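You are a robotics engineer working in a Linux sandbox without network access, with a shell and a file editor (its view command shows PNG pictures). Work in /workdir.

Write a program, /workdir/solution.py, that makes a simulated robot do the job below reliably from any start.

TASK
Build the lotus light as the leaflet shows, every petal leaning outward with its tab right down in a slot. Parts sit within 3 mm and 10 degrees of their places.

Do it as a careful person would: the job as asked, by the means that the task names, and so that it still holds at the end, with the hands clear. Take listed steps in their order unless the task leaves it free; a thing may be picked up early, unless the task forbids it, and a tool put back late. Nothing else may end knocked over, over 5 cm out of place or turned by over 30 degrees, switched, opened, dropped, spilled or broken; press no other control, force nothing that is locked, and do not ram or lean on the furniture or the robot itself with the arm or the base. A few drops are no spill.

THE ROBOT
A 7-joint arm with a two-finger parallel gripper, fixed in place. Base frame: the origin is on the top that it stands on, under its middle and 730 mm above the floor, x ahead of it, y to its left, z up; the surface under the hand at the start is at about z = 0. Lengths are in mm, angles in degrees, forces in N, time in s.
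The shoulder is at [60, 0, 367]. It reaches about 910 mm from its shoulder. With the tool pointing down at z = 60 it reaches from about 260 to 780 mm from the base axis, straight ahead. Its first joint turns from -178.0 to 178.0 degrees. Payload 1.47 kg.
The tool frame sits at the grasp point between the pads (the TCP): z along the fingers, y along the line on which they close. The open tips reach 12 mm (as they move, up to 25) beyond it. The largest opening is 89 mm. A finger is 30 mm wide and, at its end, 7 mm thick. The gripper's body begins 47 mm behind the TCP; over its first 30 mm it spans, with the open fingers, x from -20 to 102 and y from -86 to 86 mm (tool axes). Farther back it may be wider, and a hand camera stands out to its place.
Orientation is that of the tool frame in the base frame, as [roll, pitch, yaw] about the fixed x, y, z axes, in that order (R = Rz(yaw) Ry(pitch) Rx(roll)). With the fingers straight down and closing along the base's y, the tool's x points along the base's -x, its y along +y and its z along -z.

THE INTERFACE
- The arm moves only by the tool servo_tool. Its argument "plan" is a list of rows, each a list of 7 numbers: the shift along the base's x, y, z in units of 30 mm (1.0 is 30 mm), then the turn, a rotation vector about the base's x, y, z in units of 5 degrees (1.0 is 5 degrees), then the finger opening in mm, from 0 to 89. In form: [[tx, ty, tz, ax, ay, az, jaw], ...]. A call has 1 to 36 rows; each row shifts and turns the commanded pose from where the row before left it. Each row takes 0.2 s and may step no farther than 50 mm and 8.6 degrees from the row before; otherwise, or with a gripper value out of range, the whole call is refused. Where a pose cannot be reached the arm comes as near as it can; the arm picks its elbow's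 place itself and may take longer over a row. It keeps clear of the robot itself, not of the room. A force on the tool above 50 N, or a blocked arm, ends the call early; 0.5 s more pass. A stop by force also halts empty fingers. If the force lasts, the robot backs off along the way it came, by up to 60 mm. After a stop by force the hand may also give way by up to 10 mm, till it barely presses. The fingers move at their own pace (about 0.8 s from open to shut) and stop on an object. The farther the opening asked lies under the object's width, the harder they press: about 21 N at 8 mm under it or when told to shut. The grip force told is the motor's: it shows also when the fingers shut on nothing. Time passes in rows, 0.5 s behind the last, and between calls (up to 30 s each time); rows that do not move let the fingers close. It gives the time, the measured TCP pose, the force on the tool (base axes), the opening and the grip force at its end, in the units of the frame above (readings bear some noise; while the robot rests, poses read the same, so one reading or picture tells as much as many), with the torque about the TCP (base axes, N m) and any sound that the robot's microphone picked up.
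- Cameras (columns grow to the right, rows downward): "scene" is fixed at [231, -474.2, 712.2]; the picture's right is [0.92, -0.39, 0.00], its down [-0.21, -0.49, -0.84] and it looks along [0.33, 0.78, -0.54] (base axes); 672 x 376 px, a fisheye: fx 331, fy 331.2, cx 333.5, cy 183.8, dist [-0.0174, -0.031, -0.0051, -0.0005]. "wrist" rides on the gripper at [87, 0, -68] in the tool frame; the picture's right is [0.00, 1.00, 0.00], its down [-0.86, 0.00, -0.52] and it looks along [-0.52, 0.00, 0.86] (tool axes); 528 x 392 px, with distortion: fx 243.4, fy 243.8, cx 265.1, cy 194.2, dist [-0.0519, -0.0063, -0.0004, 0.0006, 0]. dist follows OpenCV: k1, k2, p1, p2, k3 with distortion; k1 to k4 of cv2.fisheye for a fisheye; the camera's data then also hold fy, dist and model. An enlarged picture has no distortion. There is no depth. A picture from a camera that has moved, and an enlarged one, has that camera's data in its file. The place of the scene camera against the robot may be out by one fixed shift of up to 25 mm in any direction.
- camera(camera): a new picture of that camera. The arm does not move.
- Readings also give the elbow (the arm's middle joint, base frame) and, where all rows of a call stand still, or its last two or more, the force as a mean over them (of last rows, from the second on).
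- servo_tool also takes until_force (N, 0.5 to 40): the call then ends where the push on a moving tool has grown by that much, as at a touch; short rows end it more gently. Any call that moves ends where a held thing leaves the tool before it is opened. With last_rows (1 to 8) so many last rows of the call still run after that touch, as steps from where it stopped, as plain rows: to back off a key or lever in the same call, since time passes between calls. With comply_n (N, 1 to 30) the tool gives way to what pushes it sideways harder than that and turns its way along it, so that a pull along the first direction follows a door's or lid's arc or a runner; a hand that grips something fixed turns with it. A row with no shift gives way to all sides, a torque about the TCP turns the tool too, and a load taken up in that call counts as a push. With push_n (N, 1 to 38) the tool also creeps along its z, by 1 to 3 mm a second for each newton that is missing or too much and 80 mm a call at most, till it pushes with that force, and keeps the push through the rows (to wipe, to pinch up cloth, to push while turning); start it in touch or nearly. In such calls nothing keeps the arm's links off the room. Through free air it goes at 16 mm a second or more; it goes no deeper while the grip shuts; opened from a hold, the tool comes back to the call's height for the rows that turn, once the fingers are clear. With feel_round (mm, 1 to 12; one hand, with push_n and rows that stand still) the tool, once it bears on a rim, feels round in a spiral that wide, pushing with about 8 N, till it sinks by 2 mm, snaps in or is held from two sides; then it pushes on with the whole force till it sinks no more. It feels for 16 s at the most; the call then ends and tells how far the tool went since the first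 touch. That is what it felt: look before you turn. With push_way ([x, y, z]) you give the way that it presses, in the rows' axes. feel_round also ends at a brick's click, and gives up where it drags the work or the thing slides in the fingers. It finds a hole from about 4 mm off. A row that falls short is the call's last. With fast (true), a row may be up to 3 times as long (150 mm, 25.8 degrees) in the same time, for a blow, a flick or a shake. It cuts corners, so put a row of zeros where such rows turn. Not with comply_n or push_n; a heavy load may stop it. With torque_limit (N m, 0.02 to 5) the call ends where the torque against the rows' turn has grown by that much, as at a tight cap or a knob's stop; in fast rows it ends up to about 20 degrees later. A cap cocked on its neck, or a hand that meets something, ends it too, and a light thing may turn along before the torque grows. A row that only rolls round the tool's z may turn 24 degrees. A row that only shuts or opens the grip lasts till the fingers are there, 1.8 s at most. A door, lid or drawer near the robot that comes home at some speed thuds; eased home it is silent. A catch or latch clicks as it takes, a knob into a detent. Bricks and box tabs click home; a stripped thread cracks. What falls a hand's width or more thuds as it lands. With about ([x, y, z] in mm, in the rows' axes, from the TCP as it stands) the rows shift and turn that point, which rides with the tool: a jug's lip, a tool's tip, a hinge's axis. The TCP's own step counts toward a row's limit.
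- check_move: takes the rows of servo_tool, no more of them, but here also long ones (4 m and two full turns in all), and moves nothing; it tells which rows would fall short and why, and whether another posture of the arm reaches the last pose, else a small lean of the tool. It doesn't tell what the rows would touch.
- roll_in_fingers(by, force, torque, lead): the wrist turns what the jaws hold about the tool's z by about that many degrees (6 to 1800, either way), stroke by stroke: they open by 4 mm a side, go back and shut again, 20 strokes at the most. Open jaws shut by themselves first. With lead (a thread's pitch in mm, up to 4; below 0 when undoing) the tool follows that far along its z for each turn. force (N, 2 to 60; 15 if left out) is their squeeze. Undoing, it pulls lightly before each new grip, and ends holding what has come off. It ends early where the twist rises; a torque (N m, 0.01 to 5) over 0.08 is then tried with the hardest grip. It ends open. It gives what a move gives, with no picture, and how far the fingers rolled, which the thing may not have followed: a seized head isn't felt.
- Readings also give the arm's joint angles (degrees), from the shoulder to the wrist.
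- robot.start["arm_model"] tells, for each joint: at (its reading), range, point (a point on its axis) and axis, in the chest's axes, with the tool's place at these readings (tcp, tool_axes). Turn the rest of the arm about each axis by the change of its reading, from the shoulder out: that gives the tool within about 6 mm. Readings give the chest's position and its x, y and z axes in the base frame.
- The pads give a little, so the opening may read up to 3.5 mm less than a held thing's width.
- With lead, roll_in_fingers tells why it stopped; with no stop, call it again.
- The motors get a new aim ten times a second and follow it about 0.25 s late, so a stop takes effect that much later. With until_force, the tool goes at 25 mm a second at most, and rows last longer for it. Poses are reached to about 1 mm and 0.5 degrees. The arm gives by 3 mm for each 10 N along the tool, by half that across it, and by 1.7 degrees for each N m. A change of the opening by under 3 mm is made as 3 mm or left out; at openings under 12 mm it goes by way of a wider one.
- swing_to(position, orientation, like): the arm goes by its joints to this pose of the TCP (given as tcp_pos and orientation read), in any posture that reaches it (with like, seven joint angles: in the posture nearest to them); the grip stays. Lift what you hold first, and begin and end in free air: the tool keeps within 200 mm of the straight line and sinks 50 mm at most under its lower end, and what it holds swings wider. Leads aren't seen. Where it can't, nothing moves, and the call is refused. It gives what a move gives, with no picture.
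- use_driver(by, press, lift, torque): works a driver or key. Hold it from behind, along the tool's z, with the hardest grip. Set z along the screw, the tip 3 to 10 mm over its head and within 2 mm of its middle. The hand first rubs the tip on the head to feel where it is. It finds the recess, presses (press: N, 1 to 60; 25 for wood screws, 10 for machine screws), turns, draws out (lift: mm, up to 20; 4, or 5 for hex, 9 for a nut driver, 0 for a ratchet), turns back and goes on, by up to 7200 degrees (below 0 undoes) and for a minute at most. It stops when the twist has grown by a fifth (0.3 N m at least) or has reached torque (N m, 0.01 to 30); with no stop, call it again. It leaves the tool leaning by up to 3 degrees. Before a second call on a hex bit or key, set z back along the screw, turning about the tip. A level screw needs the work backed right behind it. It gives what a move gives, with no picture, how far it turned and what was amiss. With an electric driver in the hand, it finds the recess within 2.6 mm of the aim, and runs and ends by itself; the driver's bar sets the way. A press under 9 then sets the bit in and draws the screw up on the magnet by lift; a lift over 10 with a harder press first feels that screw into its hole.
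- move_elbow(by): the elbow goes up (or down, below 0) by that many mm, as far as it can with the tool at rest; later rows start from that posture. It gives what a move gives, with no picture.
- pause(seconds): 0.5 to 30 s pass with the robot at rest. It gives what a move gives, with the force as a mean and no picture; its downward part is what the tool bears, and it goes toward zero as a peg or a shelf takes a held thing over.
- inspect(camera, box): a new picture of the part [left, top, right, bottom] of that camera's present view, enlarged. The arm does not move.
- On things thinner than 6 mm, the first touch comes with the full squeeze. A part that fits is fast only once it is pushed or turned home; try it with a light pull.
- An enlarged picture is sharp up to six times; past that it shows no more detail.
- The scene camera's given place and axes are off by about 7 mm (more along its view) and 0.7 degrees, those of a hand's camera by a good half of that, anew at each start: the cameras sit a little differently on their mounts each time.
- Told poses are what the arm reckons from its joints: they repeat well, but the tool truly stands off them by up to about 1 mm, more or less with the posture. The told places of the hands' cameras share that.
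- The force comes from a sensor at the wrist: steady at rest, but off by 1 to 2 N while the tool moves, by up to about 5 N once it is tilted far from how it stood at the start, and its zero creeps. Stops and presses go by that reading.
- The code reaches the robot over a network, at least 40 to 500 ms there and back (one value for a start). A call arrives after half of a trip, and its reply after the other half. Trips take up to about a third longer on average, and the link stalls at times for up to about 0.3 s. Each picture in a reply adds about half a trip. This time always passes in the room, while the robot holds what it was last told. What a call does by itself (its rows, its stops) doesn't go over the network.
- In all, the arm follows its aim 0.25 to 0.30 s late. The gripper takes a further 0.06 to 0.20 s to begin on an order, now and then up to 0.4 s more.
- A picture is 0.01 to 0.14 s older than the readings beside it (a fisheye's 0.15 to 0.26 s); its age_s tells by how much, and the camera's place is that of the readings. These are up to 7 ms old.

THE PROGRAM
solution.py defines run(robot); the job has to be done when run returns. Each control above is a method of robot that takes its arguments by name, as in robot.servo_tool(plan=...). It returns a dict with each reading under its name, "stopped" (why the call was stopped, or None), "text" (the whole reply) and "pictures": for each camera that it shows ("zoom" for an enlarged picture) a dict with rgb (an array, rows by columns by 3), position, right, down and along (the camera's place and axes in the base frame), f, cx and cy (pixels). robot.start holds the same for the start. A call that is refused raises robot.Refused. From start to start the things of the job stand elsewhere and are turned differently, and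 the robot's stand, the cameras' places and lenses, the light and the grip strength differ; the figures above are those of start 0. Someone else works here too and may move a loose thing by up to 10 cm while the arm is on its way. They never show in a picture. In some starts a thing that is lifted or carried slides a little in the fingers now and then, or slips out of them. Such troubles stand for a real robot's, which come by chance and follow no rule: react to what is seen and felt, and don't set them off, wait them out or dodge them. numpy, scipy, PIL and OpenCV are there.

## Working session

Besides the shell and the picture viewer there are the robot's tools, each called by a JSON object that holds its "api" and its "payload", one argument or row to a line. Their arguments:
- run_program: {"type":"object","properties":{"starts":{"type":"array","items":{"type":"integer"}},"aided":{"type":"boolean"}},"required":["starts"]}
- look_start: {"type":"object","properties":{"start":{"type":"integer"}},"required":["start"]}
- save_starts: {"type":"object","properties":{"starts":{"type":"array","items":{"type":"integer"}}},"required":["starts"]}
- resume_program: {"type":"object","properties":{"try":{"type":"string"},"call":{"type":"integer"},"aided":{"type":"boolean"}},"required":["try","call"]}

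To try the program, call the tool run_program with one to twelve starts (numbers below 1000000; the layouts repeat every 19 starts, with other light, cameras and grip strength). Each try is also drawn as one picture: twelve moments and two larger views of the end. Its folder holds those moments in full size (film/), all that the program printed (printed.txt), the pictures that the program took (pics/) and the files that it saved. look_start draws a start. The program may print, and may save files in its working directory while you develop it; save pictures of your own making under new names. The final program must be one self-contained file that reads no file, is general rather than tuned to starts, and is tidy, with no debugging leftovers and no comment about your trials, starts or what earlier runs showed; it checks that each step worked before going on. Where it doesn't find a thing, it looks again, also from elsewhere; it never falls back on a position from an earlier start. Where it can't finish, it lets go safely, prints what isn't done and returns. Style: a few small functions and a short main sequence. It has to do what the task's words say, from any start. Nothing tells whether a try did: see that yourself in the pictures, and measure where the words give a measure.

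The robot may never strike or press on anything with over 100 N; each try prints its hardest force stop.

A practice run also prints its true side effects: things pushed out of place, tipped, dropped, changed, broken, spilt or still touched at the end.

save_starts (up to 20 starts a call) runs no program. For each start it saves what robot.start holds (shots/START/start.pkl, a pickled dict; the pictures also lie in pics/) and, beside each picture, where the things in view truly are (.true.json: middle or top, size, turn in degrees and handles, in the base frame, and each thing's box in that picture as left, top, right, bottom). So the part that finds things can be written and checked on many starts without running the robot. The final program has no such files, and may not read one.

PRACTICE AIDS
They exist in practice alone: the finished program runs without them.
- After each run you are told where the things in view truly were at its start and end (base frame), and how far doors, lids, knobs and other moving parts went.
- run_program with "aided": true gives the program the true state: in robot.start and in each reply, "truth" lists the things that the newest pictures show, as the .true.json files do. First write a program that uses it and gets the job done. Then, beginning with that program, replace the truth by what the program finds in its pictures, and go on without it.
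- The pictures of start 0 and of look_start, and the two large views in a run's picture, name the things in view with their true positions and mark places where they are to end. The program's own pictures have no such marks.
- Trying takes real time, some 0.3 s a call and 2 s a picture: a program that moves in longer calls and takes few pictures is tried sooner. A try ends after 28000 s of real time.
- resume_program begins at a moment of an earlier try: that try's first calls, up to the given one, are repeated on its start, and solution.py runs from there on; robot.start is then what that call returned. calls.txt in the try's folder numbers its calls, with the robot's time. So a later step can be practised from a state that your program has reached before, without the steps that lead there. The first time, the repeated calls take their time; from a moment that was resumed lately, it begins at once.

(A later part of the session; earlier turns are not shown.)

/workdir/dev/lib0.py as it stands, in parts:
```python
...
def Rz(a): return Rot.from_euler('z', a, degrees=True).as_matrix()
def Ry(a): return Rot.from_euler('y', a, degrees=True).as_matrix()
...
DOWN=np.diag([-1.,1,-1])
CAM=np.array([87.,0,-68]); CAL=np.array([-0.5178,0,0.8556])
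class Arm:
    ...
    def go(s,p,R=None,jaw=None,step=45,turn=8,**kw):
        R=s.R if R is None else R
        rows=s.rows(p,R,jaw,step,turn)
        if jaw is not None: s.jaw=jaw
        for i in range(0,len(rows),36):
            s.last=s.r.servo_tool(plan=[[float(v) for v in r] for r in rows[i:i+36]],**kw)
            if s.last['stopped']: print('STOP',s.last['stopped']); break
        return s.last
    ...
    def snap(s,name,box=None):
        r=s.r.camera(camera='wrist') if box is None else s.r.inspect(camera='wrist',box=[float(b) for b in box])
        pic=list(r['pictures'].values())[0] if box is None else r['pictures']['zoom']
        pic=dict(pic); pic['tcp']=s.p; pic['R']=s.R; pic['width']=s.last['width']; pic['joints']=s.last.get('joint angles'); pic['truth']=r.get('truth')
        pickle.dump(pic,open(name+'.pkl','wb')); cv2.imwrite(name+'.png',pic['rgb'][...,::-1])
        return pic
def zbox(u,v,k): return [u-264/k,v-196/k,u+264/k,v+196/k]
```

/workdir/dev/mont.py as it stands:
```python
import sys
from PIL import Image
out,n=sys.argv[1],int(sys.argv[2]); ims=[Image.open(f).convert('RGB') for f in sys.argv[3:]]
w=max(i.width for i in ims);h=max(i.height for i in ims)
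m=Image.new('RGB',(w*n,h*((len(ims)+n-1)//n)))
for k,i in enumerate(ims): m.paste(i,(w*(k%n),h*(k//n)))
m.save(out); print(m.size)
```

View /tmp/a.png

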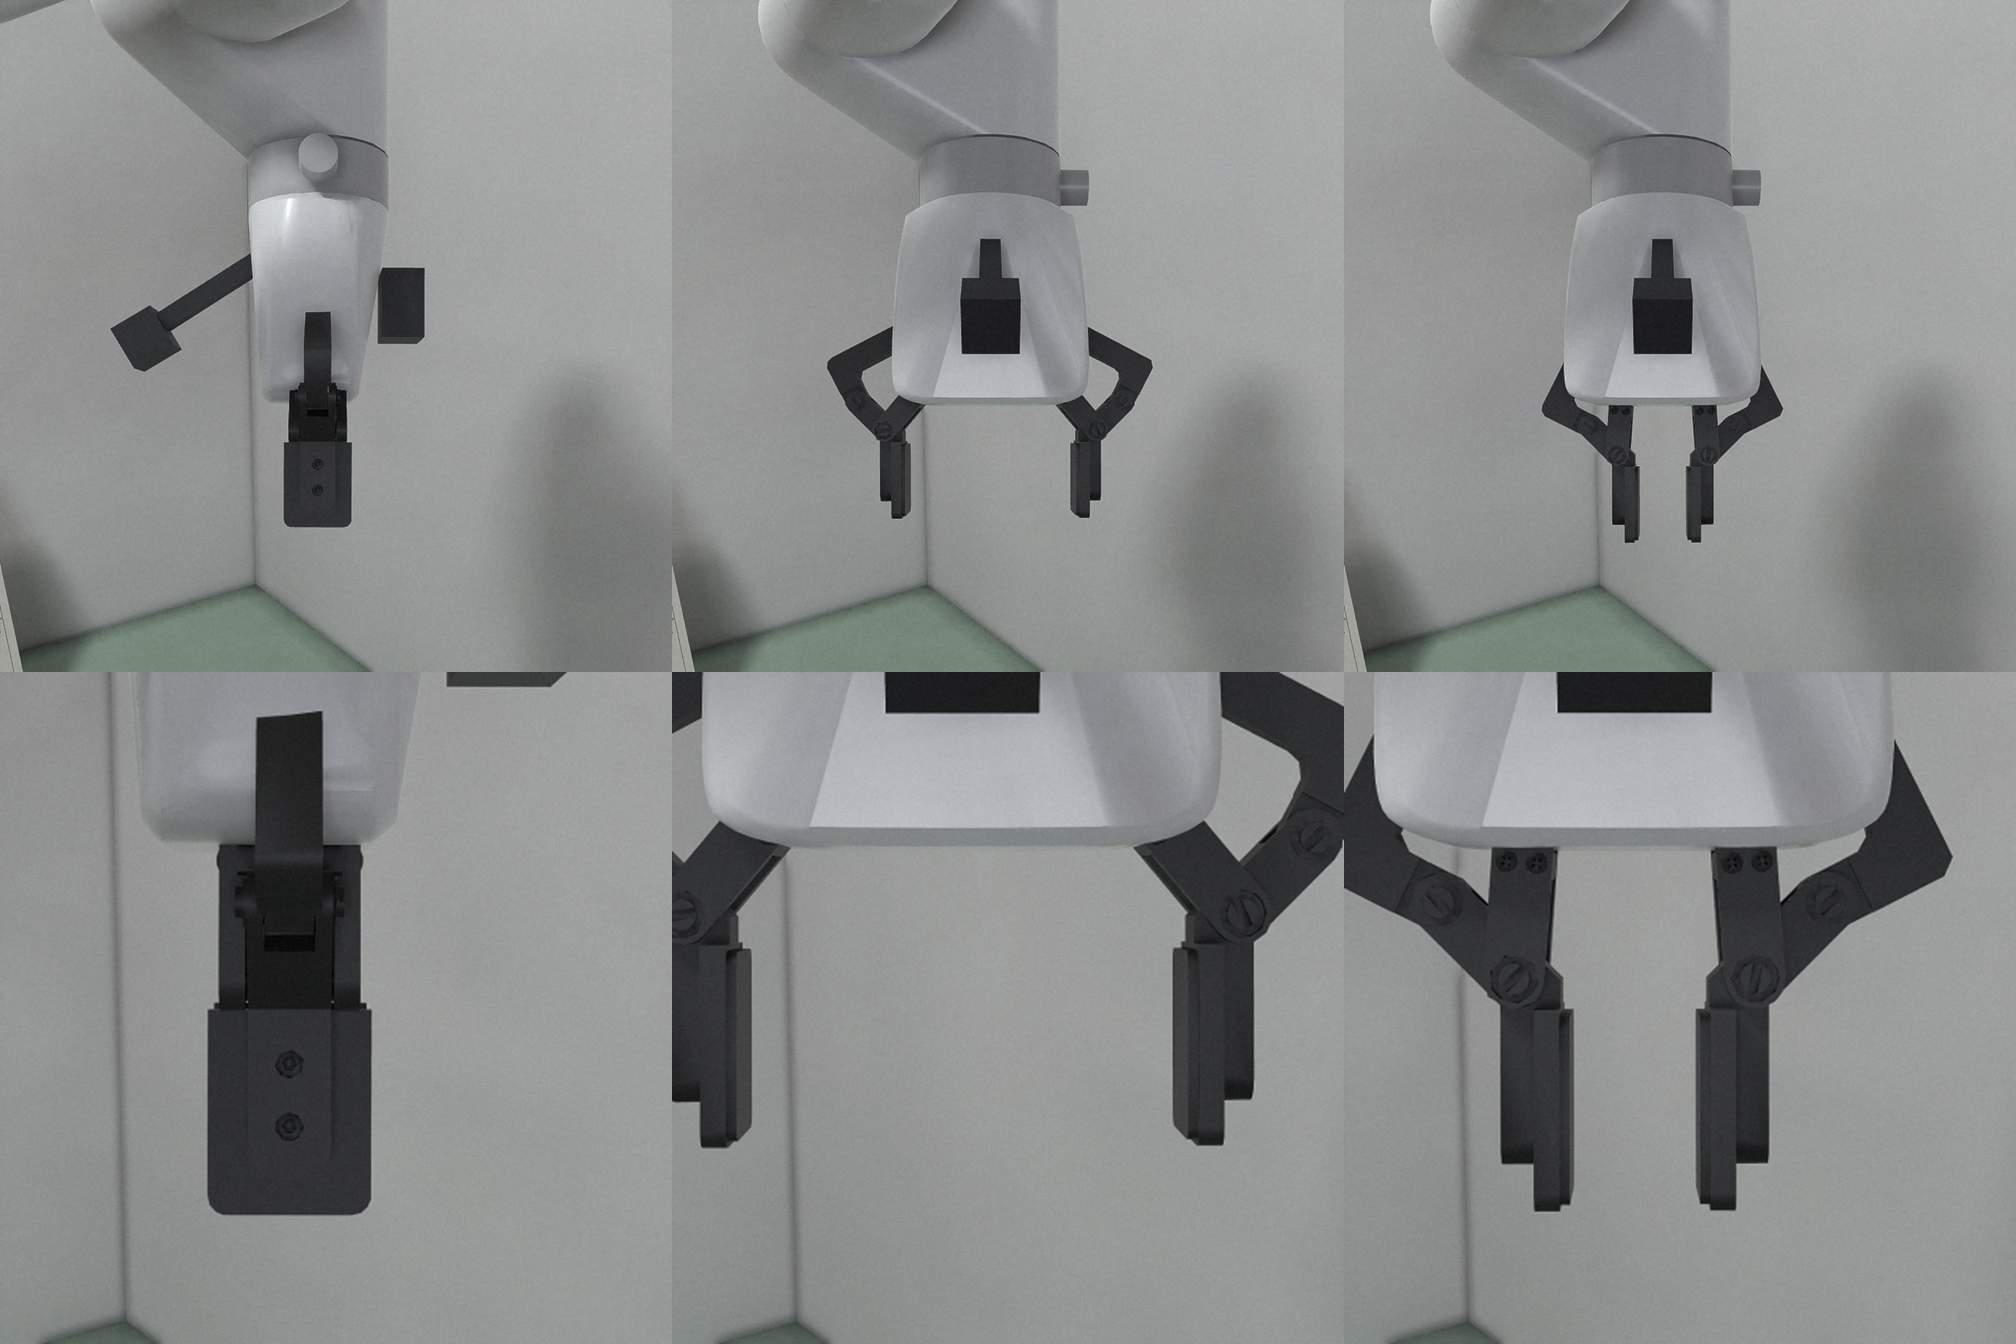

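View /tmp/b.png

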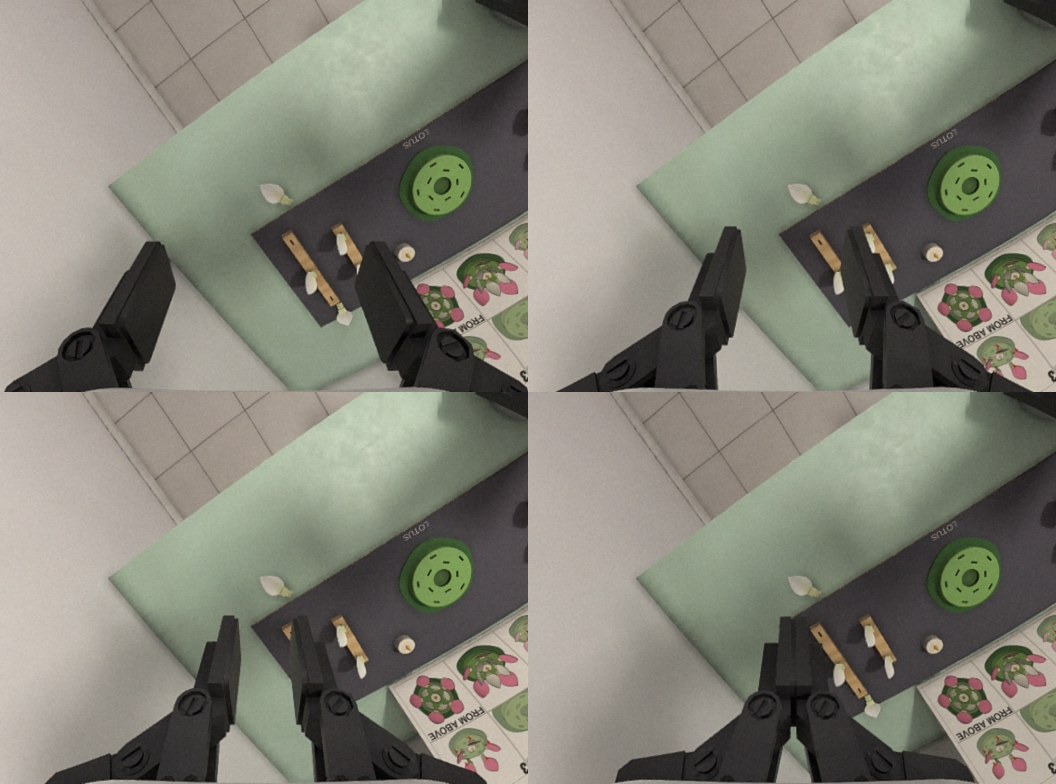

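```bash
cd /workdir/runs/004_start1; python3 ../../dev/mont.py /tmp/a.png 3 gym20w.png gym20.png gx0.png; python3 - <<'E'
import pickle,numpy as np
for n in ['gym20w','gy89w','gx26','gx26w','gy20']:
    p=pickle.load(open(n+'.pkl','rb')); print(n,{k:v for k,v in p.items() if k!='rgb'})
E
```

```text
(2016, 672)
gym20w {'position': array([  81.4, -493.8,  561.5]), 'right': array([ 0.1933, -0.9811,  0.    ]), 'down': array([-0.2517, -0.0496, -0.9665]), 'along': array([ 0.9483,  0.1868, -0.2565]), 'f': 765.1, 'cx': 337.2, 'cy': 427.3, 'age_s': 0.198, 'tcp': array([ 469.9, -416.9,  414.8]), 'R': array([[ 0.19252079, -0.94847056, -0.25167309],
       [-0.98128669, -0.18516785, -0.05281389],
       [ 0.00349065,  0.25713123, -0.96637019]]), 'width': 20.0}
gy89w {'position': array([  81.4, -493.8,  561.5]), 'right': array([ 0.1933, -0.9811,  0.    ]), 'down': array([-0.2517, -0.0496, -0.9665]), 'along': array([ 0.9483,  0.1868, -0.2565]), 'f': 764.7, 'cx': 335.7, 'cy': 427.1, 'age_s': 0.215, 'tcp': array([ 469.5, -417.2,  414.8]), 'R': array([[-0.1908087 ,  0.94764743, -0.25603983],
       [ 0.98162569,  0.18466718, -0.0480525 ],
       [ 0.00174533, -0.26050411, -0.96547116]]), 'width': 88.8}
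gx26 {'position': array([  81.4, -493.8,  561.5]), 'right': array([ 0.1933, -0.9811,  0.    ]), 'down': array([-0.2517, -0.0496, -0.9665]), 'along': array([ 0.9483,  0.1868, -0.2565]), 'f': 2018.9, 'cx': 335.4, 'cy': 235.3, 'age_s': 0.191, 'tcp': array([ 469.8, -417.5,  414.9]), 'R': array([[-0.94808119, -0.19638304, -0.25015148],
       [-0.18944532,  0.9805258 , -0.05176503],
       [ 0.25544576, -0.00168742, -0.96682192]]), 'width': 25.5}
gx26w {'position': array([  81.4, -493.8,  561.5]), 'right': array([ 0.1933, -0.9811,  0.    ]), 'down': array([-0.2517, -0.0496, -0.9665]), 'along': array([ 0.9483,  0.1868, -0.2565]), 'f': 764.7, 'cx': 335.7, 'cy': 427.5, 'age_s': 0.203, 'tcp': array([ 469.8, -417.5,  414.9]), 'R': array([[-0.94808119, -0.19638304, -0.25015148],
       [-0.18944532,  0.9805258 , -0.05176503],
       [ 0.25544576, -0.00168742, -0.96682192]]), 'width': 25.5}
gy20 {'position': array([  81.4, -493.8,  561.5]), 'right': array([ 0.1933, -0.9811,  0.    ]), 'down': array([-0.2517, -0.0496, -0.9665]), 'along': array([ 0.9483,  0.1868, -0.2565]), 'f': 2018.9, 'cx': 336.3, 'cy': 233.9, 'age_s': 0.193, 'tcp': array([ 469.5, -417.2,  414.7]), 'R': array([[-0.1908087 ,  0.94764743, -0.25603983],
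       [ 0.98162569,  0.18466718, -0.0480525 ],
       [ 0.00174533, -0.26050411, -0.96547116]]), 'width': 20.5}
```

View /tmp/a.png

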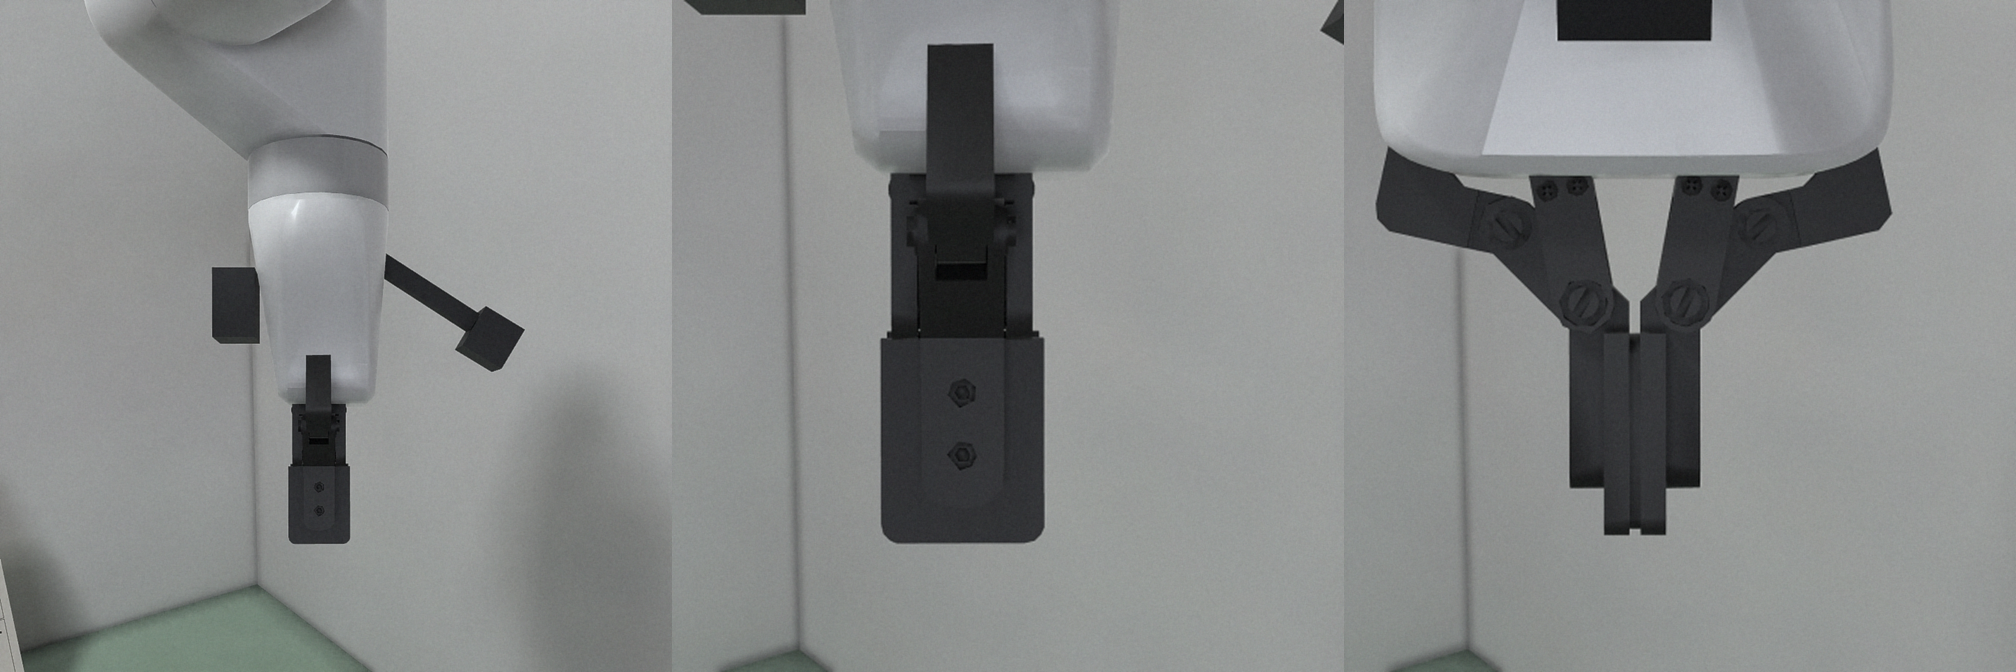

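```bash
cd /workdir; cat >> dev/lib0.py <<'E'
class Kin:
    def __init__(s,start):
        m=start['arm_model']; c=np.array(start['chest position'])
        s.q0=np.array(m['at']); s.lim=np.array(m['range']); s.pt=np.array(m['point'])+c; s.ax=np.array(m['axis']); s.ax/=np.linalg.norm(s.ax,axis=1)[:,None]
        s.tcp=np.array(m['tcp'])+c; s.Rt=Rot.from_matrix(np.array(m['tool_axes']).T).as_matrix()
    def fk(s,q):
        R=np.eye(3); t=np.zeros(3); P=[];A=[]
        Rs=Rot.from_rotvec(s.ax*np.radians(q-s.q0)[:,None]).as_matrix()
        for i in range(7):
            P.append(R@s.pt[i]+t); A.append(R@s.ax[i])
            t=t+R@(s.pt[i]-Rs[i]@s.pt[i]); R=R@Rs[i]
        return R@s.tcp+t,R@s.Rt,np.array(P),np.array(A)
    def ik(s,p,R,q):
        q=np.array(q,float)
        for _ in range(60):
            p0,R0,P,A=s.fk(q)
            e=np.r_[(p-p0)/300,Rot.from_matrix(R@R0.T).as_rotvec()]
            if np.linalg.norm(e)<1e-3: return q
            J=np.vstack([np.cross(A,p0-P).T/300,A.T])
            d=J.T@np.linalg.solve(J@J.T+1e-3*np.eye(6),e); d*=min(1,0.5/np.abs(d).max())
            q=np.clip(q+np.degrees(d),s.lim[:,0]+3,s.lim[:,1]-3)
def swing(a,k,p,R):
    p=np.array(p,float); az=np.degrees(np.arctan2(p[1],p[0]-60))
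    for j7 in (0,120,-120):
        q=k.ik(p,R,[az,10,0,120,0,60,j7])
        if q is None: continue
        try:
            a.last=a.r.swing_to(position=[float(v) for v in p],orientation=[float(v) for v in Rot.from_matrix(R).as_euler('xyz',degrees=True)],like=[float(v) for v in q])
            if a.last['stopped']: print('STOP',a.last['stopped'])
            return True
        except a.r.Refused as e: print('refused',p,e); return False
    print('no ik',p); return False
E
python3 - <<'E' > dev/lying.txt
import json,pickle
L={}
for s in range(19):
    d=pickle.load(open(f'shots/{s}/start.pkl','rb'))
    th={}
    for c in ('scene','wrist'):
        for t in json.load(open(f'shots/{s}/pics/000_{c}.true.json'))['things']:
            if 'petal' in t['name'] and t['tilt']>5: th[(t['name'],tuple(t['centre']))]=t
    L[tuple(round(v/5) for v in d['tcp_pos'][:2])]=[(t['name'][0],t['centre'],t['yaw'],t['tilt']) for t in th.values()]
print('LY=',L)
E
cat dev/lib0.py dev/lying.txt > solution.py; cat >> solution.py <<'E'
def run(robot):
    a=Arm(robot); k=Kin(robot.start)
    key=min(LY,key=lambda c:np.linalg.norm(np.array(c)*5-a.p[:2]))
    a.go([*a.p[:2],330])
    for i,(nm,c,yaw,tilt) in enumerate(LY[key]):
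        c=np.array(c); az=np.degrees(np.arctan2(c[1],c[0]-60)); r=np.hypot(c[0]-60,c[1]); n=0
        opts=[(0,0),(75,0),(-75,0),(180,0),(130,0),(-130,0)] if r<640 else [(0,-15),(35,-15),(-35,-15)]
        for dy,pit in opts:
            R=Rz(az+dy)@Ry(pit)@DOWN; p=c-R@(CAL*290+CAM)
            if np.hypot(p[0]-60,p[1])<210: continue
            a.go([*a.p[:2],max(a.p[2],300)])
            if not swing(a,k,[p[0],p[1],300],R): continue
            a.go(p,R)
            if n==0: a.snap(f'o{i}')
            a.snap(f'l{i}_{n}_{nm}{tilt}',zbox(265,194,4)); n+=1
            if n==3: break
E
```

```text
(no output)
```

{"api": "run_program", "payload": {
  "starts": [1,2,3,4]
}}

```text
start 1: the program ran to its end; ended at 70 s after 41 calls; force stops 0; side effects: none; picture: runs/005_start1/film.png
truly, at the start (base frame, mm): electric tea light middle [618.0, -61.0, 25.0], turned -45.0 degrees; pink lotus petal middle [160.0, 156.0, 40.0], turned -45.0 degrees; pink lotus petal middle [204.0, 212.0, 22.0], turned -170.0 degrees; pink lotus petal middle [288.0, 284.0, 40.0], turned -45.0 degrees; pink lotus petal middle [270.0, 110.0, 40.0], turned -45.0 degrees; pink lotus petal middle [334.0, 174.0, 40.0], turned -45.0 degrees; white lotus petal middle [545.0, -378.0, 4.0], turned -108.0 degrees; white lotus petal middle [710.0, -266.0, 45.0], turned -45.0 degrees; white lotus petal middle [819.0, -144.0, 9.0], turned 35.0 degrees; white lotus petal middle [607.0, -227.0, 45.0], turned -45.0 degrees; white lotus petal middle [671.0, -163.0, 45.0], turned -45.0 degrees; lotus base middle [452.0, -43.0, 16.0], turned -45.0 degrees; lotus project board middle [477.0, -18.0, 11.0], turned -45.0 degrees
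truly, at the end (base frame, mm): electric tea light middle [618.0, -61.0, 25.0], turned -45.0 degrees; pink lotus petal middle [160.0, 156.0, 40.0], turned -45.0 degrees; pink lotus petal middle [204.0, 212.0, 22.0], turned -170.0 degrees; pink lotus petal middle [288.0, 284.0, 40.0], turned -45.0 degrees; pink lotus petal middle [270.0, 110.0, 40.0], turned -45.0 degrees; pink lotus petal middle [334.0, 174.0, 40.0], turned -45.0 degrees; white lotus petal middle [545.0, -378.0, 4.0], turned -108.0 degrees; white lotus petal middle [710.0, -266.0, 45.0], turned -45.0 degrees; white lotus petal middle [819.0, -144.0, 9.0], turned 35.0 degrees; white lotus petal middle [607.0, -227.0, 45.0], turned -45.0 degrees; white lotus petal middle [671.0, -163.0, 45.0], turned -45.0 degrees; lotus leaflet middle [664.0, 169.0, 133.0], turned -45.0 degrees; lotus project board middle [477.0, -18.0, 11.0], turned -45.0 degrees; lotus base middle [452.0, -43.0, 16.0], turned -45.0 degrees
no ik [ 495.18167695 -339.17252348  300.        ]

start 2: the program ran to its end; ended at 45 s after 29 calls; force stops 0; side effects: none; picture: runs/005_start2/film.png
truly, at the start (base frame, mm): electric tea light middle [393.0, -205.0, 25.0], turned -139.0 degrees; pink lotus petal middle [224.0, 297.0, 40.0], turned -90.0 degrees; pink lotus petal middle [323.0, 292.0, 21.0], turned 52.0 degrees; pink lotus petal middle [404.0, 297.0, 40.0], turned -90.0 degrees; pink lotus petal middle [269.0, 187.0, 40.0], turned -90.0 degrees; pink lotus petal middle [359.0, 187.0, 40.0], turned -90.0 degrees; white lotus petal middle [224.0, -390.0, 45.0], turned -90.0 degrees; white lotus petal middle [314.0, -390.0, 45.0], turned -90.0 degrees; white lotus petal middle [504.0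, -332.0, 6.0], turned 57.0 degrees; white lotus petal middle [269.0, -290.0, 45.0], turned -90.0 degrees; white lotus petal middle [359.0, -290.0, 45.0], turned -90.0 degrees; lotus leaflet middle [595.0, -59.0, 133.0], turned -89.0 degrees; lotus project board middle [324.0, -50.0, 11.0], turned -90.0 degrees; lotus base middle [289.0, -50.0, 16.0], turned -90.0 degrees
truly, at the end (base frame, mm): electric tea light middle [393.0, -205.0, 25.0], turned -139.0 degrees; pink lotus petal middle [224.0, 297.0, 40.0], turned -90.0 degrees; pink lotus petal middle [323.0, 292.0, 21.0], turned 52.0 degrees; pink lotus petal middle [404.0, 297.0, 40.0], turned -90.0 degrees; pink lotus petal middle [269.0, 187.0, 40.0], turned -90.0 degrees; pink lotus petal middle [359.0, 187.0, 40.0], turned -90.0 degrees; white lotus petal middle [224.0, -390.0, 45.0], turned -90.0 degrees; white lotus petal middle [314.0, -390.0, 45.0], turned -90.0 degrees; white lotus petal middle [504.0, -332.0, 6.0], turned 57.0 degrees; white lotus petal middle [269.0, -290.0, 45.0], turned -90.0 degrees; white lotus petal middle [359.0, -290.0, 45.0], turned -90.0 degrees; lotus leaflet middle [595.0, -59.0, 133.0], turned -89.0 degrees; lotus project board middle [324.0, -50.0, 11.0], turned -90.0 degrees
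no ik [280.72909288 245.06804228 300.        ]
no ik [ 453.41576695 -294.17575367  300.        ]

start 3: the program ran to its end; ended at 46 s after 28 calls; force stops 0; side effects: none; picture: runs/005_start3/film.png
truly, at the start (base frame, mm): electric tea light middle [648.0, -94.0, 25.0], turned 42.0 degrees; pink lotus petal middle [160.0, 156.0, 40.0], turned -45.0 degrees; pink lotus petal middle [229.0, 190.0, 10.0], turned -156.0 degrees; pink lotus petal middle [304.0, 318.0, 13.0], turned 94.0 degrees; pink lotus petal middle [270.0, 110.0, 40.0], turned -45.0 degrees; pink lotus petal middle [334.0, 174.0, 40.0], turned -45.0 degrees; white lotus petal middle [646.0, -329.0, 45.0], turned -45.0 degrees; white lotus petal middle [710.0, -266.0, 45.0], turned -45.0 degrees; white lotus petal middle [774.0, -202.0, 45.0], turned -45.0 degrees; white lotus petal middle [607.0, -227.0, 45.0], turned -45.0 degrees; white lotus petal middle [671.0, -163.0, 45.0], turned -45.0 degrees; lotus base middle [452.0, -43.0, 16.0], turned -45.0 degrees; lotus project board middle [477.0, -18.0, 11.0], turned -45.0 degrees; lotus leaflet middle [668.0, 172.0, 133.0], turned -46.0 degrees
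truly, at the end (base frame, mm): electric tea light middle [648.0, -94.0, 25.0], turned 42.0 degrees; pink lotus petal middle [160.0, 156.0, 40.0], turned -45.0 degrees; pink lotus petal middle [229.0, 190.0, 10.0], turned -156.0 degrees; pink lotus petal middle [304.0, 318.0, 13.0], turned 94.0 degrees; pink lotus petal middle [270.0, 110.0, 40.0], turned -45.0 degrees; pink lotus petal middle [334.0, 174.0, 40.0], turned -45.0 degrees; white lotus petal middle [646.0, -329.0, 45.0], turned -45.0 degrees; white lotus petal middle [710.0, -266.0, 45.0], turned -45.0 degrees; white lotus petal middle [607.0, -227.0, 45.0], turned -45.0 degrees; white lotus petal middle [671.0, -163.0, 45.0], turned -45.0 degrees; lotus leaflet middle [668.0, 172.0, 133.0], turned -46.0 degrees; lotus project board middle [477.0, -18.0, 11.0], turned -45.0 degrees
no ik [265.55040069 267.88945663 300.        ]

start 4: the program ran to its end; ended at 99 s after 56 calls; force stops 0; side effects: none; picture: runs/005_start4/film.png
truly, at the start (base frame, mm): electric tea light middle [378.0, 204.0, 25.0], turned -89.0 degrees; pink lotus petal middle [-52.0, 368.0, 40.0], turned -45.0 degrees; pink lotus petal middle [12.0, 432.0, 40.0], turned -45.0 degrees; pink lotus petal middle [109.0, 508.0, 10.0], turned 20.0 degrees; pink lotus petal middle [54.0, 317.0, 16.0], turned 71.0 degrees; pink lotus petal middle [121.0, 386.0, 40.0], turned -45.0 degrees; white lotus petal middle [371.0, -132.0, 9.0], turned 178.0 degrees; white lotus petal middle [498.0, -54.0, 45.0], turned -45.0 degrees; white lotus petal middle [561.0, 10.0, 45.0], turned -45.0 degrees; white lotus petal middle [342.0, -51.0, 10.0], turned -137.0 degrees; white lotus petal middle [459.0, 49.0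, 45.0], turned -45.0 degrees; lotus base middle [240.0, 169.0, 16.0], turned -45.0 degrees
truly, at the end (base frame, mm): electric tea light middle [378.0, 204.0, 25.0], turned -89.0 degrees; pink lotus petal middle [-52.0, 368.0, 40.0], turned -45.0 degrees; pink lotus petal middle [12.0, 432.0, 40.0], turned -45.0 degrees; pink lotus petal middle [109.0, 508.0, 10.0], turned 20.0 degrees; pink lotus petal middle [54.0, 317.0, 16.0], turned 71.0 degrees; pink lotus petal middle [121.0, 386.0, 40.0], turned -45.0 degrees; white lotus petal middle [371.0, -132.0, 9.0], turned 178.0 degrees; white lotus petal middle [498.0, -54.0, 45.0], turned -45.0 degrees; white lotus petal middle [561.0, 10.0, 45.0], turned -45.0 degrees; white lotus petal middle [342.0, -51.0, 10.0], turned -137.0 degrees; white lotus petal middle [459.0, 49.0, 45.0], turned -45.0 degrees; lotus base middle [240.0, 169.0, 16.0], turned -45.0 degrees; lotus project board middle [264.0, 194.0, 11.0], turned -45.0 degrees; lotus leaflet middle [508.0, 331.0, 133.0], turned -45.0 degrees
no ik [102.93574763 445.12979174 300.        ]
refused [279.84625662 -39.75942939 300.        ] it found no way there; nothing moved
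```

{"api": "run_program", "payload": {
  "starts": [5,7,8,10,11,12,13,16,17,18]
}}

```text
start 5: the program ran to its end; ended at 41 s after 27 calls; force stops 0; side effects: none; picture: runs/006_start5/film.png
truly, at the start (base frame, mm): electric tea light middle [426.0, -413.0, 25.0], turned 12.0 degrees; pink lotus petal middle [224.0, -3.0, 40.0], turned -90.0 degrees; pink lotus petal middle [326.0, -19.0, 17.0], turned 62.0 degrees; pink lotus petal middle [404.0, -3.0, 40.0], turned -90.0 degrees; pink lotus petal middle [269.0, -113.0, 40.0], turned -90.0 degrees; pink lotus petal middle [359.0, -113.0, 40.0], turned -90.0 degrees; white lotus petal middle [224.0, -690.0, 45.0], turned -90.0 degrees; white lotus petal middle [314.0, -690.0, 45.0], turned -90.0 degrees; white lotus petal middle [475.0, -659.0, 8.0], turned 155.0 degrees; white lotus petal middle [269.0, -590.0, 45.0], turned -90.0 degrees; white lotus petal middle [359.0, -590.0, 45.0], turned -90.0 degrees; lotus leaflet middle [594.0, -344.0, 133.0], turned -90.0 degrees; lotus project board middle [324.0, -350.0, 11.0], turned -90.0 degrees; lotus base middle [289.0, -350.0, 16.0], turned -90.0 degrees
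truly, at the end (base frame, mm): electric tea light middle [426.0, -413.0, 25.0], turned 12.0 degrees; white lotus petal middle [224.0, -690.0, 45.0], turned -90.0 degrees; white lotus petal middle [314.0, -690.0, 45.0], turned -90.0 degrees; white lotus petal middle [475.0, -659.0, 8.0], turned 155.0 degrees; white lotus petal middle [269.0, -590.0, 45.0], turned -90.0 degrees; white lotus petal middle [359.0, -590.0, 45.0], turned -90.0 degrees; lotus leaflet middle [594.0, -344.0, 133.0], turned -90.0 degrees; lotus project board middle [324.0, -350.0, 11.0], turned -90.0 degrees; lotus base middle [289.0, -350.0, 16.0], turned -90.0 degrees

start 7: the program ran to its end; ended at 53 s after 28 calls; force stops 0; side effects: none; picture: runs/006_start7/film.png
truly, at the start (base frame, mm): electric tea light middle [408.0, -151.0, 25.0], turned 72.0 degrees; pink lotus petal middle [172.0, 356.0, 14.0], turned 23.0 degrees; pink lotus petal middle [314.0, 347.0, 40.0], turned -90.0 degrees; pink lotus petal middle [404.0, 347.0, 40.0], turned -90.0 degrees; pink lotus petal middle [269.0, 237.0, 40.0], turned -90.0 degrees; pink lotus petal middle [359.0, 237.0, 40.0], turned -90.0 degrees; white lotus petal middle [224.0, -340.0, 45.0], turned -90.0 degrees; white lotus petal middle [314.0, -340.0, 45.0], turned -90.0 degrees; white lotus petal middle [469.0, -325.0, 10.0], turned 14.0 degrees; white lotus petal middle [269.0, -240.0, 45.0], turned -90.0 degrees; white lotus petal middle [359.0, -240.0, 45.0], turned -90.0 degrees; lotus base middle [289.0, 0.0, 16.0], turned -90.0 degrees; lotus project board middle [324.0, 0.0, 11.0], turned -90.0 degrees
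truly, at the end (base frame, mm): electric tea light middle [408.0, -151.0, 25.0], turned 72.0 degrees; pink lotus petal middle [172.0, 356.0, 14.0], turned 23.0 degrees; pink lotus petal middle [314.0, 347.0, 40.0], turned -90.0 degrees; pink lotus petal middle [404.0, 347.0, 40.0], turned -90.0 degrees; pink lotus petal middle [269.0, 237.0, 40.0], turned -90.0 degrees; pink lotus petal middle [359.0, 237.0, 40.0], turned -90.0 degrees; white lotus petal middle [224.0, -340.0, 45.0], turned -90.0 degrees; white lotus petal middle [314.0, -340.0, 45.0], turned -90.0 degrees; white lotus petal middle [469.0, -325.0, 10.0], turned 14.0 degrees; white lotus petal middle [269.0, -240.0, 45.0], turned -90.0 degrees; white lotus petal middle [359.0, -240.0, 45.0], turned -90.0 degrees; lotus leaflet middle [597.0, -32.0, 133.0], turned -92.0 degrees
no ik [ 419.54927772 -285.70541628  300.        ]

start 8: the program ran to its end; ended at 51 s after 29 calls; force stops 0; side effects: none; picture: runs/006_start8/film.png
truly, at the start (base frame, mm): electric tea light middle [455.0, 83.0, 25.0], turned 92.0 degrees; pink lotus petal middle [157.0, 519.0, 7.0], turned 80.0 degrees; pink lotus petal middle [314.0, 497.0, 40.0], turned -90.0 degrees; pink lotus petal middle [404.0, 497.0, 40.0], turned -90.0 degrees; pink lotus petal middle [276.0, 402.0, 22.0], turned 30.0 degrees; pink lotus petal middle [359.0, 387.0, 40.0], turned -90.0 degrees; white lotus petal middle [224.0, -190.0, 45.0], turned -90.0 degrees; white lotus petal middle [314.0, -190.0, 45.0], turned -90.0 degrees; white lotus petal middle [404.0, -190.0, 45.0], turned -90.0 degrees; white lotus petal middle [269.0, -90.0, 45.0], turned -90.0 degrees; white lotus petal middle [359.0,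 -90.0, 45.0], turned -90.0 degrees; lotus leaflet middle [595.0, 156.0, 133.0], turned -90.0 degrees; lotus project board middle [324.0, 150.0, 11.0], turned -90.0 degrees; lotus base middle [289.0, 150.0, 16.0], turned -90.0 degrees
truly, at the end (base frame, mm): electric tea light middle [455.0, 83.0, 25.0], turned 92.0 degrees; pink lotus petal middle [157.0, 519.0, 7.0], turned 80.0 degrees; pink lotus petal middle [314.0, 497.0, 40.0], turned -90.0 degrees; pink lotus petal middle [404.0, 497.0, 40.0], turned -90.0 degrees; pink lotus petal middle [276.0, 402.0, 22.0], turned 30.0 degrees; pink lotus petal middle [359.0, 387.0, 40.0], turned -90.0 degrees; white lotus petal middle [224.0, -190.0, 45.0], turned -90.0 degrees; white lotus petal middle [314.0, -190.0, 45.0], turned -90.0 degrees; white lotus petal middle [404.0, -190.0, 45.0], turned -90.0 degrees; white lotus petal middle [269.0, -90.0, 45.0], turned -90.0 degrees; white lotus petal middle [359.0, -90.0, 45.0], turned -90.0 degrees; lotus base middle [289.0, 150.0, 16.0], turned -90.0 degrees; lotus project board middle [324.0, 150.0, 11.0], turned -90.0 degrees; lotus leaflet middle [595.0, 156.0, 133.0], turned -90.0 degrees
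no ik [145.39608363 456.91306604 300.        ]
no ik [246.10444004 346.36104118 300.        ]

start 10: the program ran to its end; ended at 7 s after 6 calls; force stops 0; side effects: none; picture: runs/006_start10/film.png
truly, at the start (base frame, mm): electric tea light middle [424.0, -468.0, 25.0], turned 98.0 degrees; pink lotus petal middle [209.0, 21.0, 22.0], turned 122.0 degrees; pink lotus petal middle [314.0, -3.0, 40.0], turned -90.0 degrees; pink lotus petal middle [404.0, -3.0, 40.0], turned -90.0 degrees; pink lotus petal middle [269.0, -113.0, 40.0], turned -90.0 degrees; pink lotus petal middle [359.0, -113.0, 40.0], turned -90.0 degrees; white lotus petal middle [224.0, -690.0, 45.0], turned -90.0 degrees; white lotus petal middle [314.0, -690.0, 45.0], turned -90.0 degrees; white lotus petal middle [404.0, -690.0, 45.0], turned -90.0 degrees; white lotus petal middle [269.0, -590.0, 45.0], turned -90.0 degrees; white lotus petal middle [359.0, -590.0, 45.0], turned -90.0 degrees; lotus base middle [289.0, -350.0, 16.0], turned -90.0 degrees; lotus project board middle [324.0, -350.0, 11.0], turned -90.0 degrees
truly, at the end (base frame, mm): electric tea light middle [424.0, -468.0, 25.0], turned 98.0 degrees; pink lotus petal middle [209.0, 21.0, 22.0], turned 122.0 degrees; pink lotus petal middle [314.0, -3.0, 40.0], turned -90.0 degrees; pink lotus petal middle [404.0, -3.0, 40.0], turned -90.0 degrees; pink lotus petal middle [269.0, -113.0, 40.0], turned -90.0 degrees; pink lotus petal middle [359.0, -113.0, 40.0], turned -90.0 degrees; white lotus petal middle [224.0, -690.0, 45.0], turned -90.0 degrees; white lotus petal middle [314.0, -690.0, 45.0], turned -90.0 degrees; white lotus petal middle [404.0, -690.0, 45.0], turned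 -90.0 degrees; white lotus petal middle [269.0, -590.0, 45.0], turned -90.0 degrees; white lotus petal middle [359.0, -590.0, 45.0], turned -90.0 degrees; lotus base middle [289.0, -350.0, 16.0], turned -90.0 degrees; lotus project board middle [324.0, -350.0, 11.0], turned -90.0 degrees

start 11: the program ran to its end; ended at 44 s after 29 calls; force stops 1, the hardest at 50 N; side effects: none; picture: runs/006_start11/film.png
truly, at the start (base frame, mm): electric tea light middle [447.0, -187.0, 25.0], turned 169.0 degrees; pink lotus petal middle [224.0, 197.0, 40.0], turned -90.0 degrees; pink lotus petal middle [314.0, 197.0, 40.0], turned -90.0 degrees; pink lotus petal middle [483.0, 210.0, 8.0], turned 77.0 degrees; pink lotus petal middle [269.0, 87.0, 40.0], turned -90.0 degrees; pink lotus petal middle [359.0, 87.0, 40.0], turned -90.0 degrees; white lotus petal middle [224.0, -490.0, 45.0], turned -90.0 degrees; white lotus petal middle [314.0, -490.0, 45.0], turned -90.0 degrees; white lotus petal middle [459.0, -443.0, 10.0], turned 88.0 degrees; white lotus petal middle [269.0, -390.0, 45.0], turned -90.0 degrees; white lotus petal middle [359.0, -390.0, 45.0], turned -90.0 degrees; lotus base middle [289.0, -150.0, 16.0], turned -90.0 degrees; lotus project board middle [324.0, -150.0, 11.0], turned -90.0 degrees
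truly, at the end (base frame, mm): electric tea light middle [447.0, -187.0, 25.0], turned 169.0 degrees; pink lotus petal middle [224.0, 197.0, 40.0], turned -90.0 degrees; pink lotus petal middle [314.0, 197.0, 40.0], turned -90.0 degrees; pink lotus petal middle [483.0, 210.0, 8.0], turned 77.0 degrees; pink lotus petal middle [269.0, 87.0, 40.0], turned -90.0 degrees; pink lotus petal middle [359.0, 87.0, 40.0], turned -90.0 degrees; white lotus petal middle [224.0, -490.0, 45.0], turned -90.0 degrees; white lotus petal middle [314.0, -490.0, 45.0], turned -90.0 degrees; white lotus petal middle [459.0, -443.0, 10.0], turned 88.0 degrees; white lotus petal middle [269.0, -390.0, 45.0], turned -90.0 degrees; white lotus petal middle [359.0, -390.0, 45.0], turned -90.0 degrees; lotus leaflet middle [596.0, -134.0, 133.0], turned -90.0 degrees; lotus project board middle [324.0, -150.0, 11.0], turned -90.0 degrees; lotus base middle [289.0, -150.0, 16.0], turned -90.0 degrees
no ik [426.42617117 181.913702   300.        ]
no ik [ 416.72929319 -396.06786186  300.        ]
STOP the force on the tool passed its limit at 50 N (the readings are from after the stop); the commanded pose is now the measured one

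start 12: the program ran to its end; ended at 60 s after 43 calls; force stops 1, the hardest at 50 N; side effects: none; picture: runs/006_start12/film.png
truly, at the start (base frame, mm): electric tea light middle [441.0, 116.0, 25.0], turned -45.0 degrees; pink lotus petal middle [-16.0, 333.0, 40.0], turned -45.0 degrees; pink lotus petal middle [44.0, 422.0, 22.0], turned 117.0 degrees; pink lotus petal middle [139.0, 477.0, 12.0], turned -131.0 degrees; pink lotus petal middle [93.0, 287.0, 40.0], turned -45.0 degrees; pink lotus petal middle [157.0, 351.0, 40.0], turned -45.0 degrees; white lotus petal middle [469.0, -153.0, 45.0], turned -45.0 degrees; white lotus petal middle [533.0, -89.0, 45.0], turned -45.0 degrees; white lotus petal middle [691.0, 56.0, 4.0], turned 31.0 degrees; white lotus petal middle [431.0, -50.0, 45.0], turned -45.0 degrees; white lotus petal middle [494.0, 13.0, 45.0], turned -45.0 degrees; lotus leaflet middle [487.0, 346.0, 133.0], turned -45.0 degrees; lotus project board middle [300.0, 158.0, 11.0], turned -45.0 degrees; lotus base middle [275.0, 134.0, 16.0], turned -45.0 degrees
truly, at the end (base frame, mm): electric tea light middle [441.0, 116.0, 25.0], turned -45.0 degrees; pink lotus petal middle [-16.0, 333.0, 40.0], turned -45.0 degrees; pink lotus petal middle [44.0, 422.0, 22.0], turned 117.0 degrees; pink lotus petal middle [139.0, 477.0, 12.0], turned -131.0 degrees; pink lotus petal middle [93.0, 287.0, 40.0], turned -45.0 degrees; pink lotus petal middle [157.0, 351.0, 40.0], turned -45.0 degrees; white lotus petal middle [469.0, -153.0, 45.0], turned -45.0 degrees; white lotus petal middle [533.0, -89.0, 45.0], turned -45.0 degrees; white lotus petal middle [691.0, 56.0, 4.0], turned 31.0 degrees; white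 lotus petal middle [431.0, -50.0, 45.0], turned -45.0 degrees; white lotus petal middle [494.0, 13.0, 45.0], turned -45.0 degrees; lotus leaflet middle [487.0, 346.0, 133.0], turned -45.0 degrees
no ik [ 46.39304836 358.88334955 300.        ]
no ik [128.67978901 414.68682732 300.        ]
no ik [628.08527886  50.41644313 300.        ]
STOP the force on the tool passed its limit at 50 N (the readings are from after the stop); the commanded pose is now the measured one

start 13: the program ran to its end; ended at 24 s after 15 calls; force stops 0; side effects: none; picture: runs/006_start13/film.png
truly, at the start (base frame, mm): electric tea light middle [425.0, -230.0, 25.0], turned -65.0 degrees; pink lotus petal middle [224.0, 197.0, 40.0], turned -90.0 degrees; pink lotus petal middle [314.0, 197.0, 40.0], turned -90.0 degrees; pink lotus petal middle [446.0, 196.0, 18.0], turned 135.0 degrees; pink lotus petal middle [269.0, 87.0, 40.0], turned -90.0 degrees; pink lotus petal middle [359.0, 87.0, 40.0], turned -90.0 degrees; white lotus petal middle [224.0, -490.0, 45.0], turned -90.0 degrees; white lotus petal middle [314.0, -490.0, 45.0], turned -90.0 degrees; white lotus petal middle [404.0, -490.0, 45.0], turned -90.0 degrees; white lotus petal middle [269.0, -390.0, 45.0], turned -90.0 degrees; white lotus petal middle [359.0, -390.0, 45.0], turned -90.0 degrees; lotus leaflet middle [597.0, -137.0, 133.0], turned -92.0 degrees; lotus project board middle [324.0, -150.0, 11.0], turned -90.0 degrees; lotus base middle [289.0, -150.0, 16.0], turned -90.0 degrees
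truly, at the end (base frame, mm): electric tea light middle [425.0, -230.0, 25.0], turned -65.0 degrees; pink lotus petal middle [224.0, 197.0, 40.0], turned -90.0 degrees; pink lotus petal middle [314.0, 197.0, 40.0], turned -90.0 degrees; pink lotus petal middle [446.0, 196.0, 18.0], turned 135.0 degrees; pink lotus petal middle [269.0, 87.0, 40.0], turned -90.0 degrees; pink lotus petal middle [359.0, 87.0, 40.0], turned -90.0 degrees; white lotus petal middle [224.0, -490.0, 45.0], turned -90.0 degrees; white lotus petal middle [314.0, -490.0, 45.0], turned -90.0 degrees; white lotus petal middle [404.0, -490.0, 45.0], turned -90.0 degrees; white lotus petal middle [269.0, -390.0, 45.0], turned -90.0 degrees; white lotus petal middle [359.0, -390.0, 45.0], turned -90.0 degrees; lotus leaflet middle [597.0, -137.0, 133.0], turned -92.0 degrees
no ik [389.68235572 167.40347596 300.        ]

start 16: the program ran to its end; ended at 41 s after 30 calls; force stops 0; side effects: none; picture: runs/006_start16/film.png
truly, at the start (base frame, mm): electric tea light middle [450.0, -67.0, 25.0], turned -7.0 degrees; pink lotus petal middle [224.0, 347.0, 40.0], turned -90.0 degrees; pink lotus petal middle [321.0, 326.0, 18.0], turned 85.0 degrees; pink lotus petal middle [404.0, 347.0, 40.0], turned -90.0 degrees; pink lotus petal middle [269.0, 237.0, 40.0], turned -90.0 degrees; pink lotus petal middle [359.0, 237.0, 40.0], turned -90.0 degrees; white lotus petal middle [140.0, -318.0, 6.0], turned 168.0 degrees; white lotus petal middle [314.0, -340.0, 45.0], turned -90.0 degrees; white lotus petal middle [404.0, -340.0, 45.0], turned -90.0 degrees; white lotus petal middle [269.0, -240.0, 45.0], turned -90.0 degrees; white lotus petal middle [359.0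, -240.0, 45.0], turned -90.0 degrees; lotus leaflet middle [601.0, 5.0, 133.0], turned -89.0 degrees; lotus project board middle [324.0, 0.0, 11.0], turned -90.0 degrees; lotus base middle [289.0, 0.0, 16.0], turned -90.0 degrees
truly, at the end (base frame, mm): electric tea light middle [450.0, -67.0, 25.0], turned -7.0 degrees; pink lotus petal middle [224.0, 347.0, 40.0], turned -90.0 degrees; pink lotus petal middle [321.0, 326.0, 18.0], turned 85.0 degrees; pink lotus petal middle [404.0, 347.0, 40.0], turned -90.0 degrees; pink lotus petal middle [269.0, 237.0, 40.0], turned -90.0 degrees; pink lotus petal middle [359.0, 237.0, 40.0], turned -90.0 degrees; white lotus petal middle [140.0, -318.0, 6.0], turned 168.0 degrees; white lotus petal middle [314.0, -340.0, 45.0], turned -90.0 degrees; white lotus petal middle [404.0, -340.0, 45.0], turned -90.0 degrees; white lotus petal middle [269.0, -240.0, 45.0], turned -90.0 degrees; white lotus petal middle [359.0, -240.0, 45.0], turned -90.0 degrees; lotus base middle [289.0, 0.0, 16.0], turned -90.0 degrees
no ik [281.52456943 276.6935235  300.        ]
refused [ 124.59033653 -256.74658772  300.        ] it found no way there; nothing moved

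start 17: the program ran to its end; ended at 48 s after 28 calls; force stops 0; side effects: none; picture: runs/006_start17/film.png
truly, at the start (base frame, mm): electric tea light middle [406.0, -157.0, 25.0], turned -91.0 degrees; pink lotus petal middle [224.0, 247.0, 40.0], turned -90.0 degrees; pink lotus petal middle [310.0, 241.0, 21.0], turned 60.0 degrees; pink lotus petal middle [450.0, 283.0, 14.0], turned -155.0 degrees; pink lotus petal middle [269.0, 137.0, 40.0], turned -90.0 degrees; pink lotus petal middle [359.0, 137.0, 40.0], turned -90.0 degrees; white lotus petal middle [224.0, -440.0, 45.0], turned -90.0 degrees; white lotus petal middle [314.0, -440.0, 45.0], turned -90.0 degrees; white lotus petal middle [404.0, -440.0, 45.0], turned -90.0 degrees; white lotus petal middle [269.0, -340.0, 45.0], turned -90.0 degrees; white lotus petal middle [359.0, -340.0, 45.0], turned -90.0 degrees; lotus base middle [289.0, -100.0, 16.0], turned -90.0 degrees; lotus project board middle [324.0, -100.0, 11.0], turned -90.0 degrees
truly, at the end (base frame, mm): electric tea light middle [406.0, -157.0, 25.0], turned -91.0 degrees; pink lotus petal middle [224.0, 247.0, 40.0], turned -90.0 degrees; pink lotus petal middle [310.0, 241.0, 21.0], turned 60.0 degrees; pink lotus petal middle [450.0, 283.0, 14.0], turned -155.0 degrees; pink lotus petal middle [269.0, 137.0, 40.0], turned -90.0 degrees; pink lotus petal middle [359.0, 137.0, 40.0], turned -90.0 degrees; white lotus petal middle [224.0, -440.0, 45.0], turned -90.0 degrees; white lotus petal middle [314.0, -440.0, 45.0], turned -90.0 degrees; white lotus petal middle [404.0, -440.0, 45.0], turned -90.0 degrees; white lotus petal middle [269.0, -340.0, 45.0], turned -90.0 degrees; white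 lotus petal middle [359.0, -340.0, 45.0], turned -90.0 degrees; pink t-shirt middle [526.0, 691.0, 32.0], its own corners (two of the hem, then the upper outer ends) [[605.0, 696.0, 1.0], [533.0, 687.0, 1.0], [476.0, 789.0, 1.0], [580.0, 614.0, 1.0]], the middle of its top edge [442.0, 713.0, 5.0], 21% lying open
no ik [398.87896243 245.90447787 300.        ]

start 18: the program ran to its end; ended at 61 s after 43 calls; force stops 0; side effects: none; picture: runs/006_start18/film.png
truly, at the start (base frame, mm): electric tea light middle [418.0, 66.0, 25.0], turned -165.0 degrees; pink lotus petal middle [141.0, 468.0, 4.0], turned -110.0 degrees; pink lotus petal middle [315.0, 459.0, 10.0], turned -4.0 degrees; pink lotus petal middle [404.0, 497.0, 40.0], turned -90.0 degrees; pink lotus petal middle [269.0, 387.0, 40.0], turned -90.0 degrees; pink lotus petal middle [359.0, 387.0, 40.0], turned -90.0 degrees; white lotus petal middle [224.0, -190.0, 45.0], turned -90.0 degrees; white lotus petal middle [314.0, -190.0, 45.0], turned -90.0 degrees; white lotus petal middle [504.0, -162.0, 6.0], turned 18.0 degrees; white lotus petal middle [269.0, -90.0, 45.0], turned -90.0 degrees; white lotus petal middle [359.0, -90.0, 45.0], turned -90.0 degrees
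truly, at the end (base frame, mm): electric tea light middle [418.0, 66.0, 25.0], turned -165.0 degrees; pink lotus petal middle [141.0, 468.0, 4.0], turned -110.0 degrees; pink lotus petal middle [315.0, 459.0, 10.0], turned -4.0 degrees; pink lotus petal middle [404.0, 497.0, 40.0], turned -90.0 degrees; pink lotus petal middle [269.0, 387.0, 40.0], turned -90.0 degrees; pink lotus petal middle [359.0, 387.0, 40.0], turned -90.0 degrees; white lotus petal middle [224.0, -190.0, 45.0], turned -90.0 degrees; white lotus petal middle [314.0, -190.0, 45.0], turned -90.0 degrees; white lotus petal middle [504.0, -162.0, 6.0], turned 18.0 degrees; white lotus petal middle [269.0, -90.0, 45.0], turned -90.0 degrees; white lotus petal middle [359.0, -90.0, 45.0], turned -90.0 degrees; lotus leaflet middle [598.0, 169.0, 133.0], turned -89.0 degrees
no ik [130.22826196 405.76329135 300.        ]
no ik [284.32582118 403.78647813 300.        ]
no ik [ 444.66421394 -140.35045644  300.        ]
```

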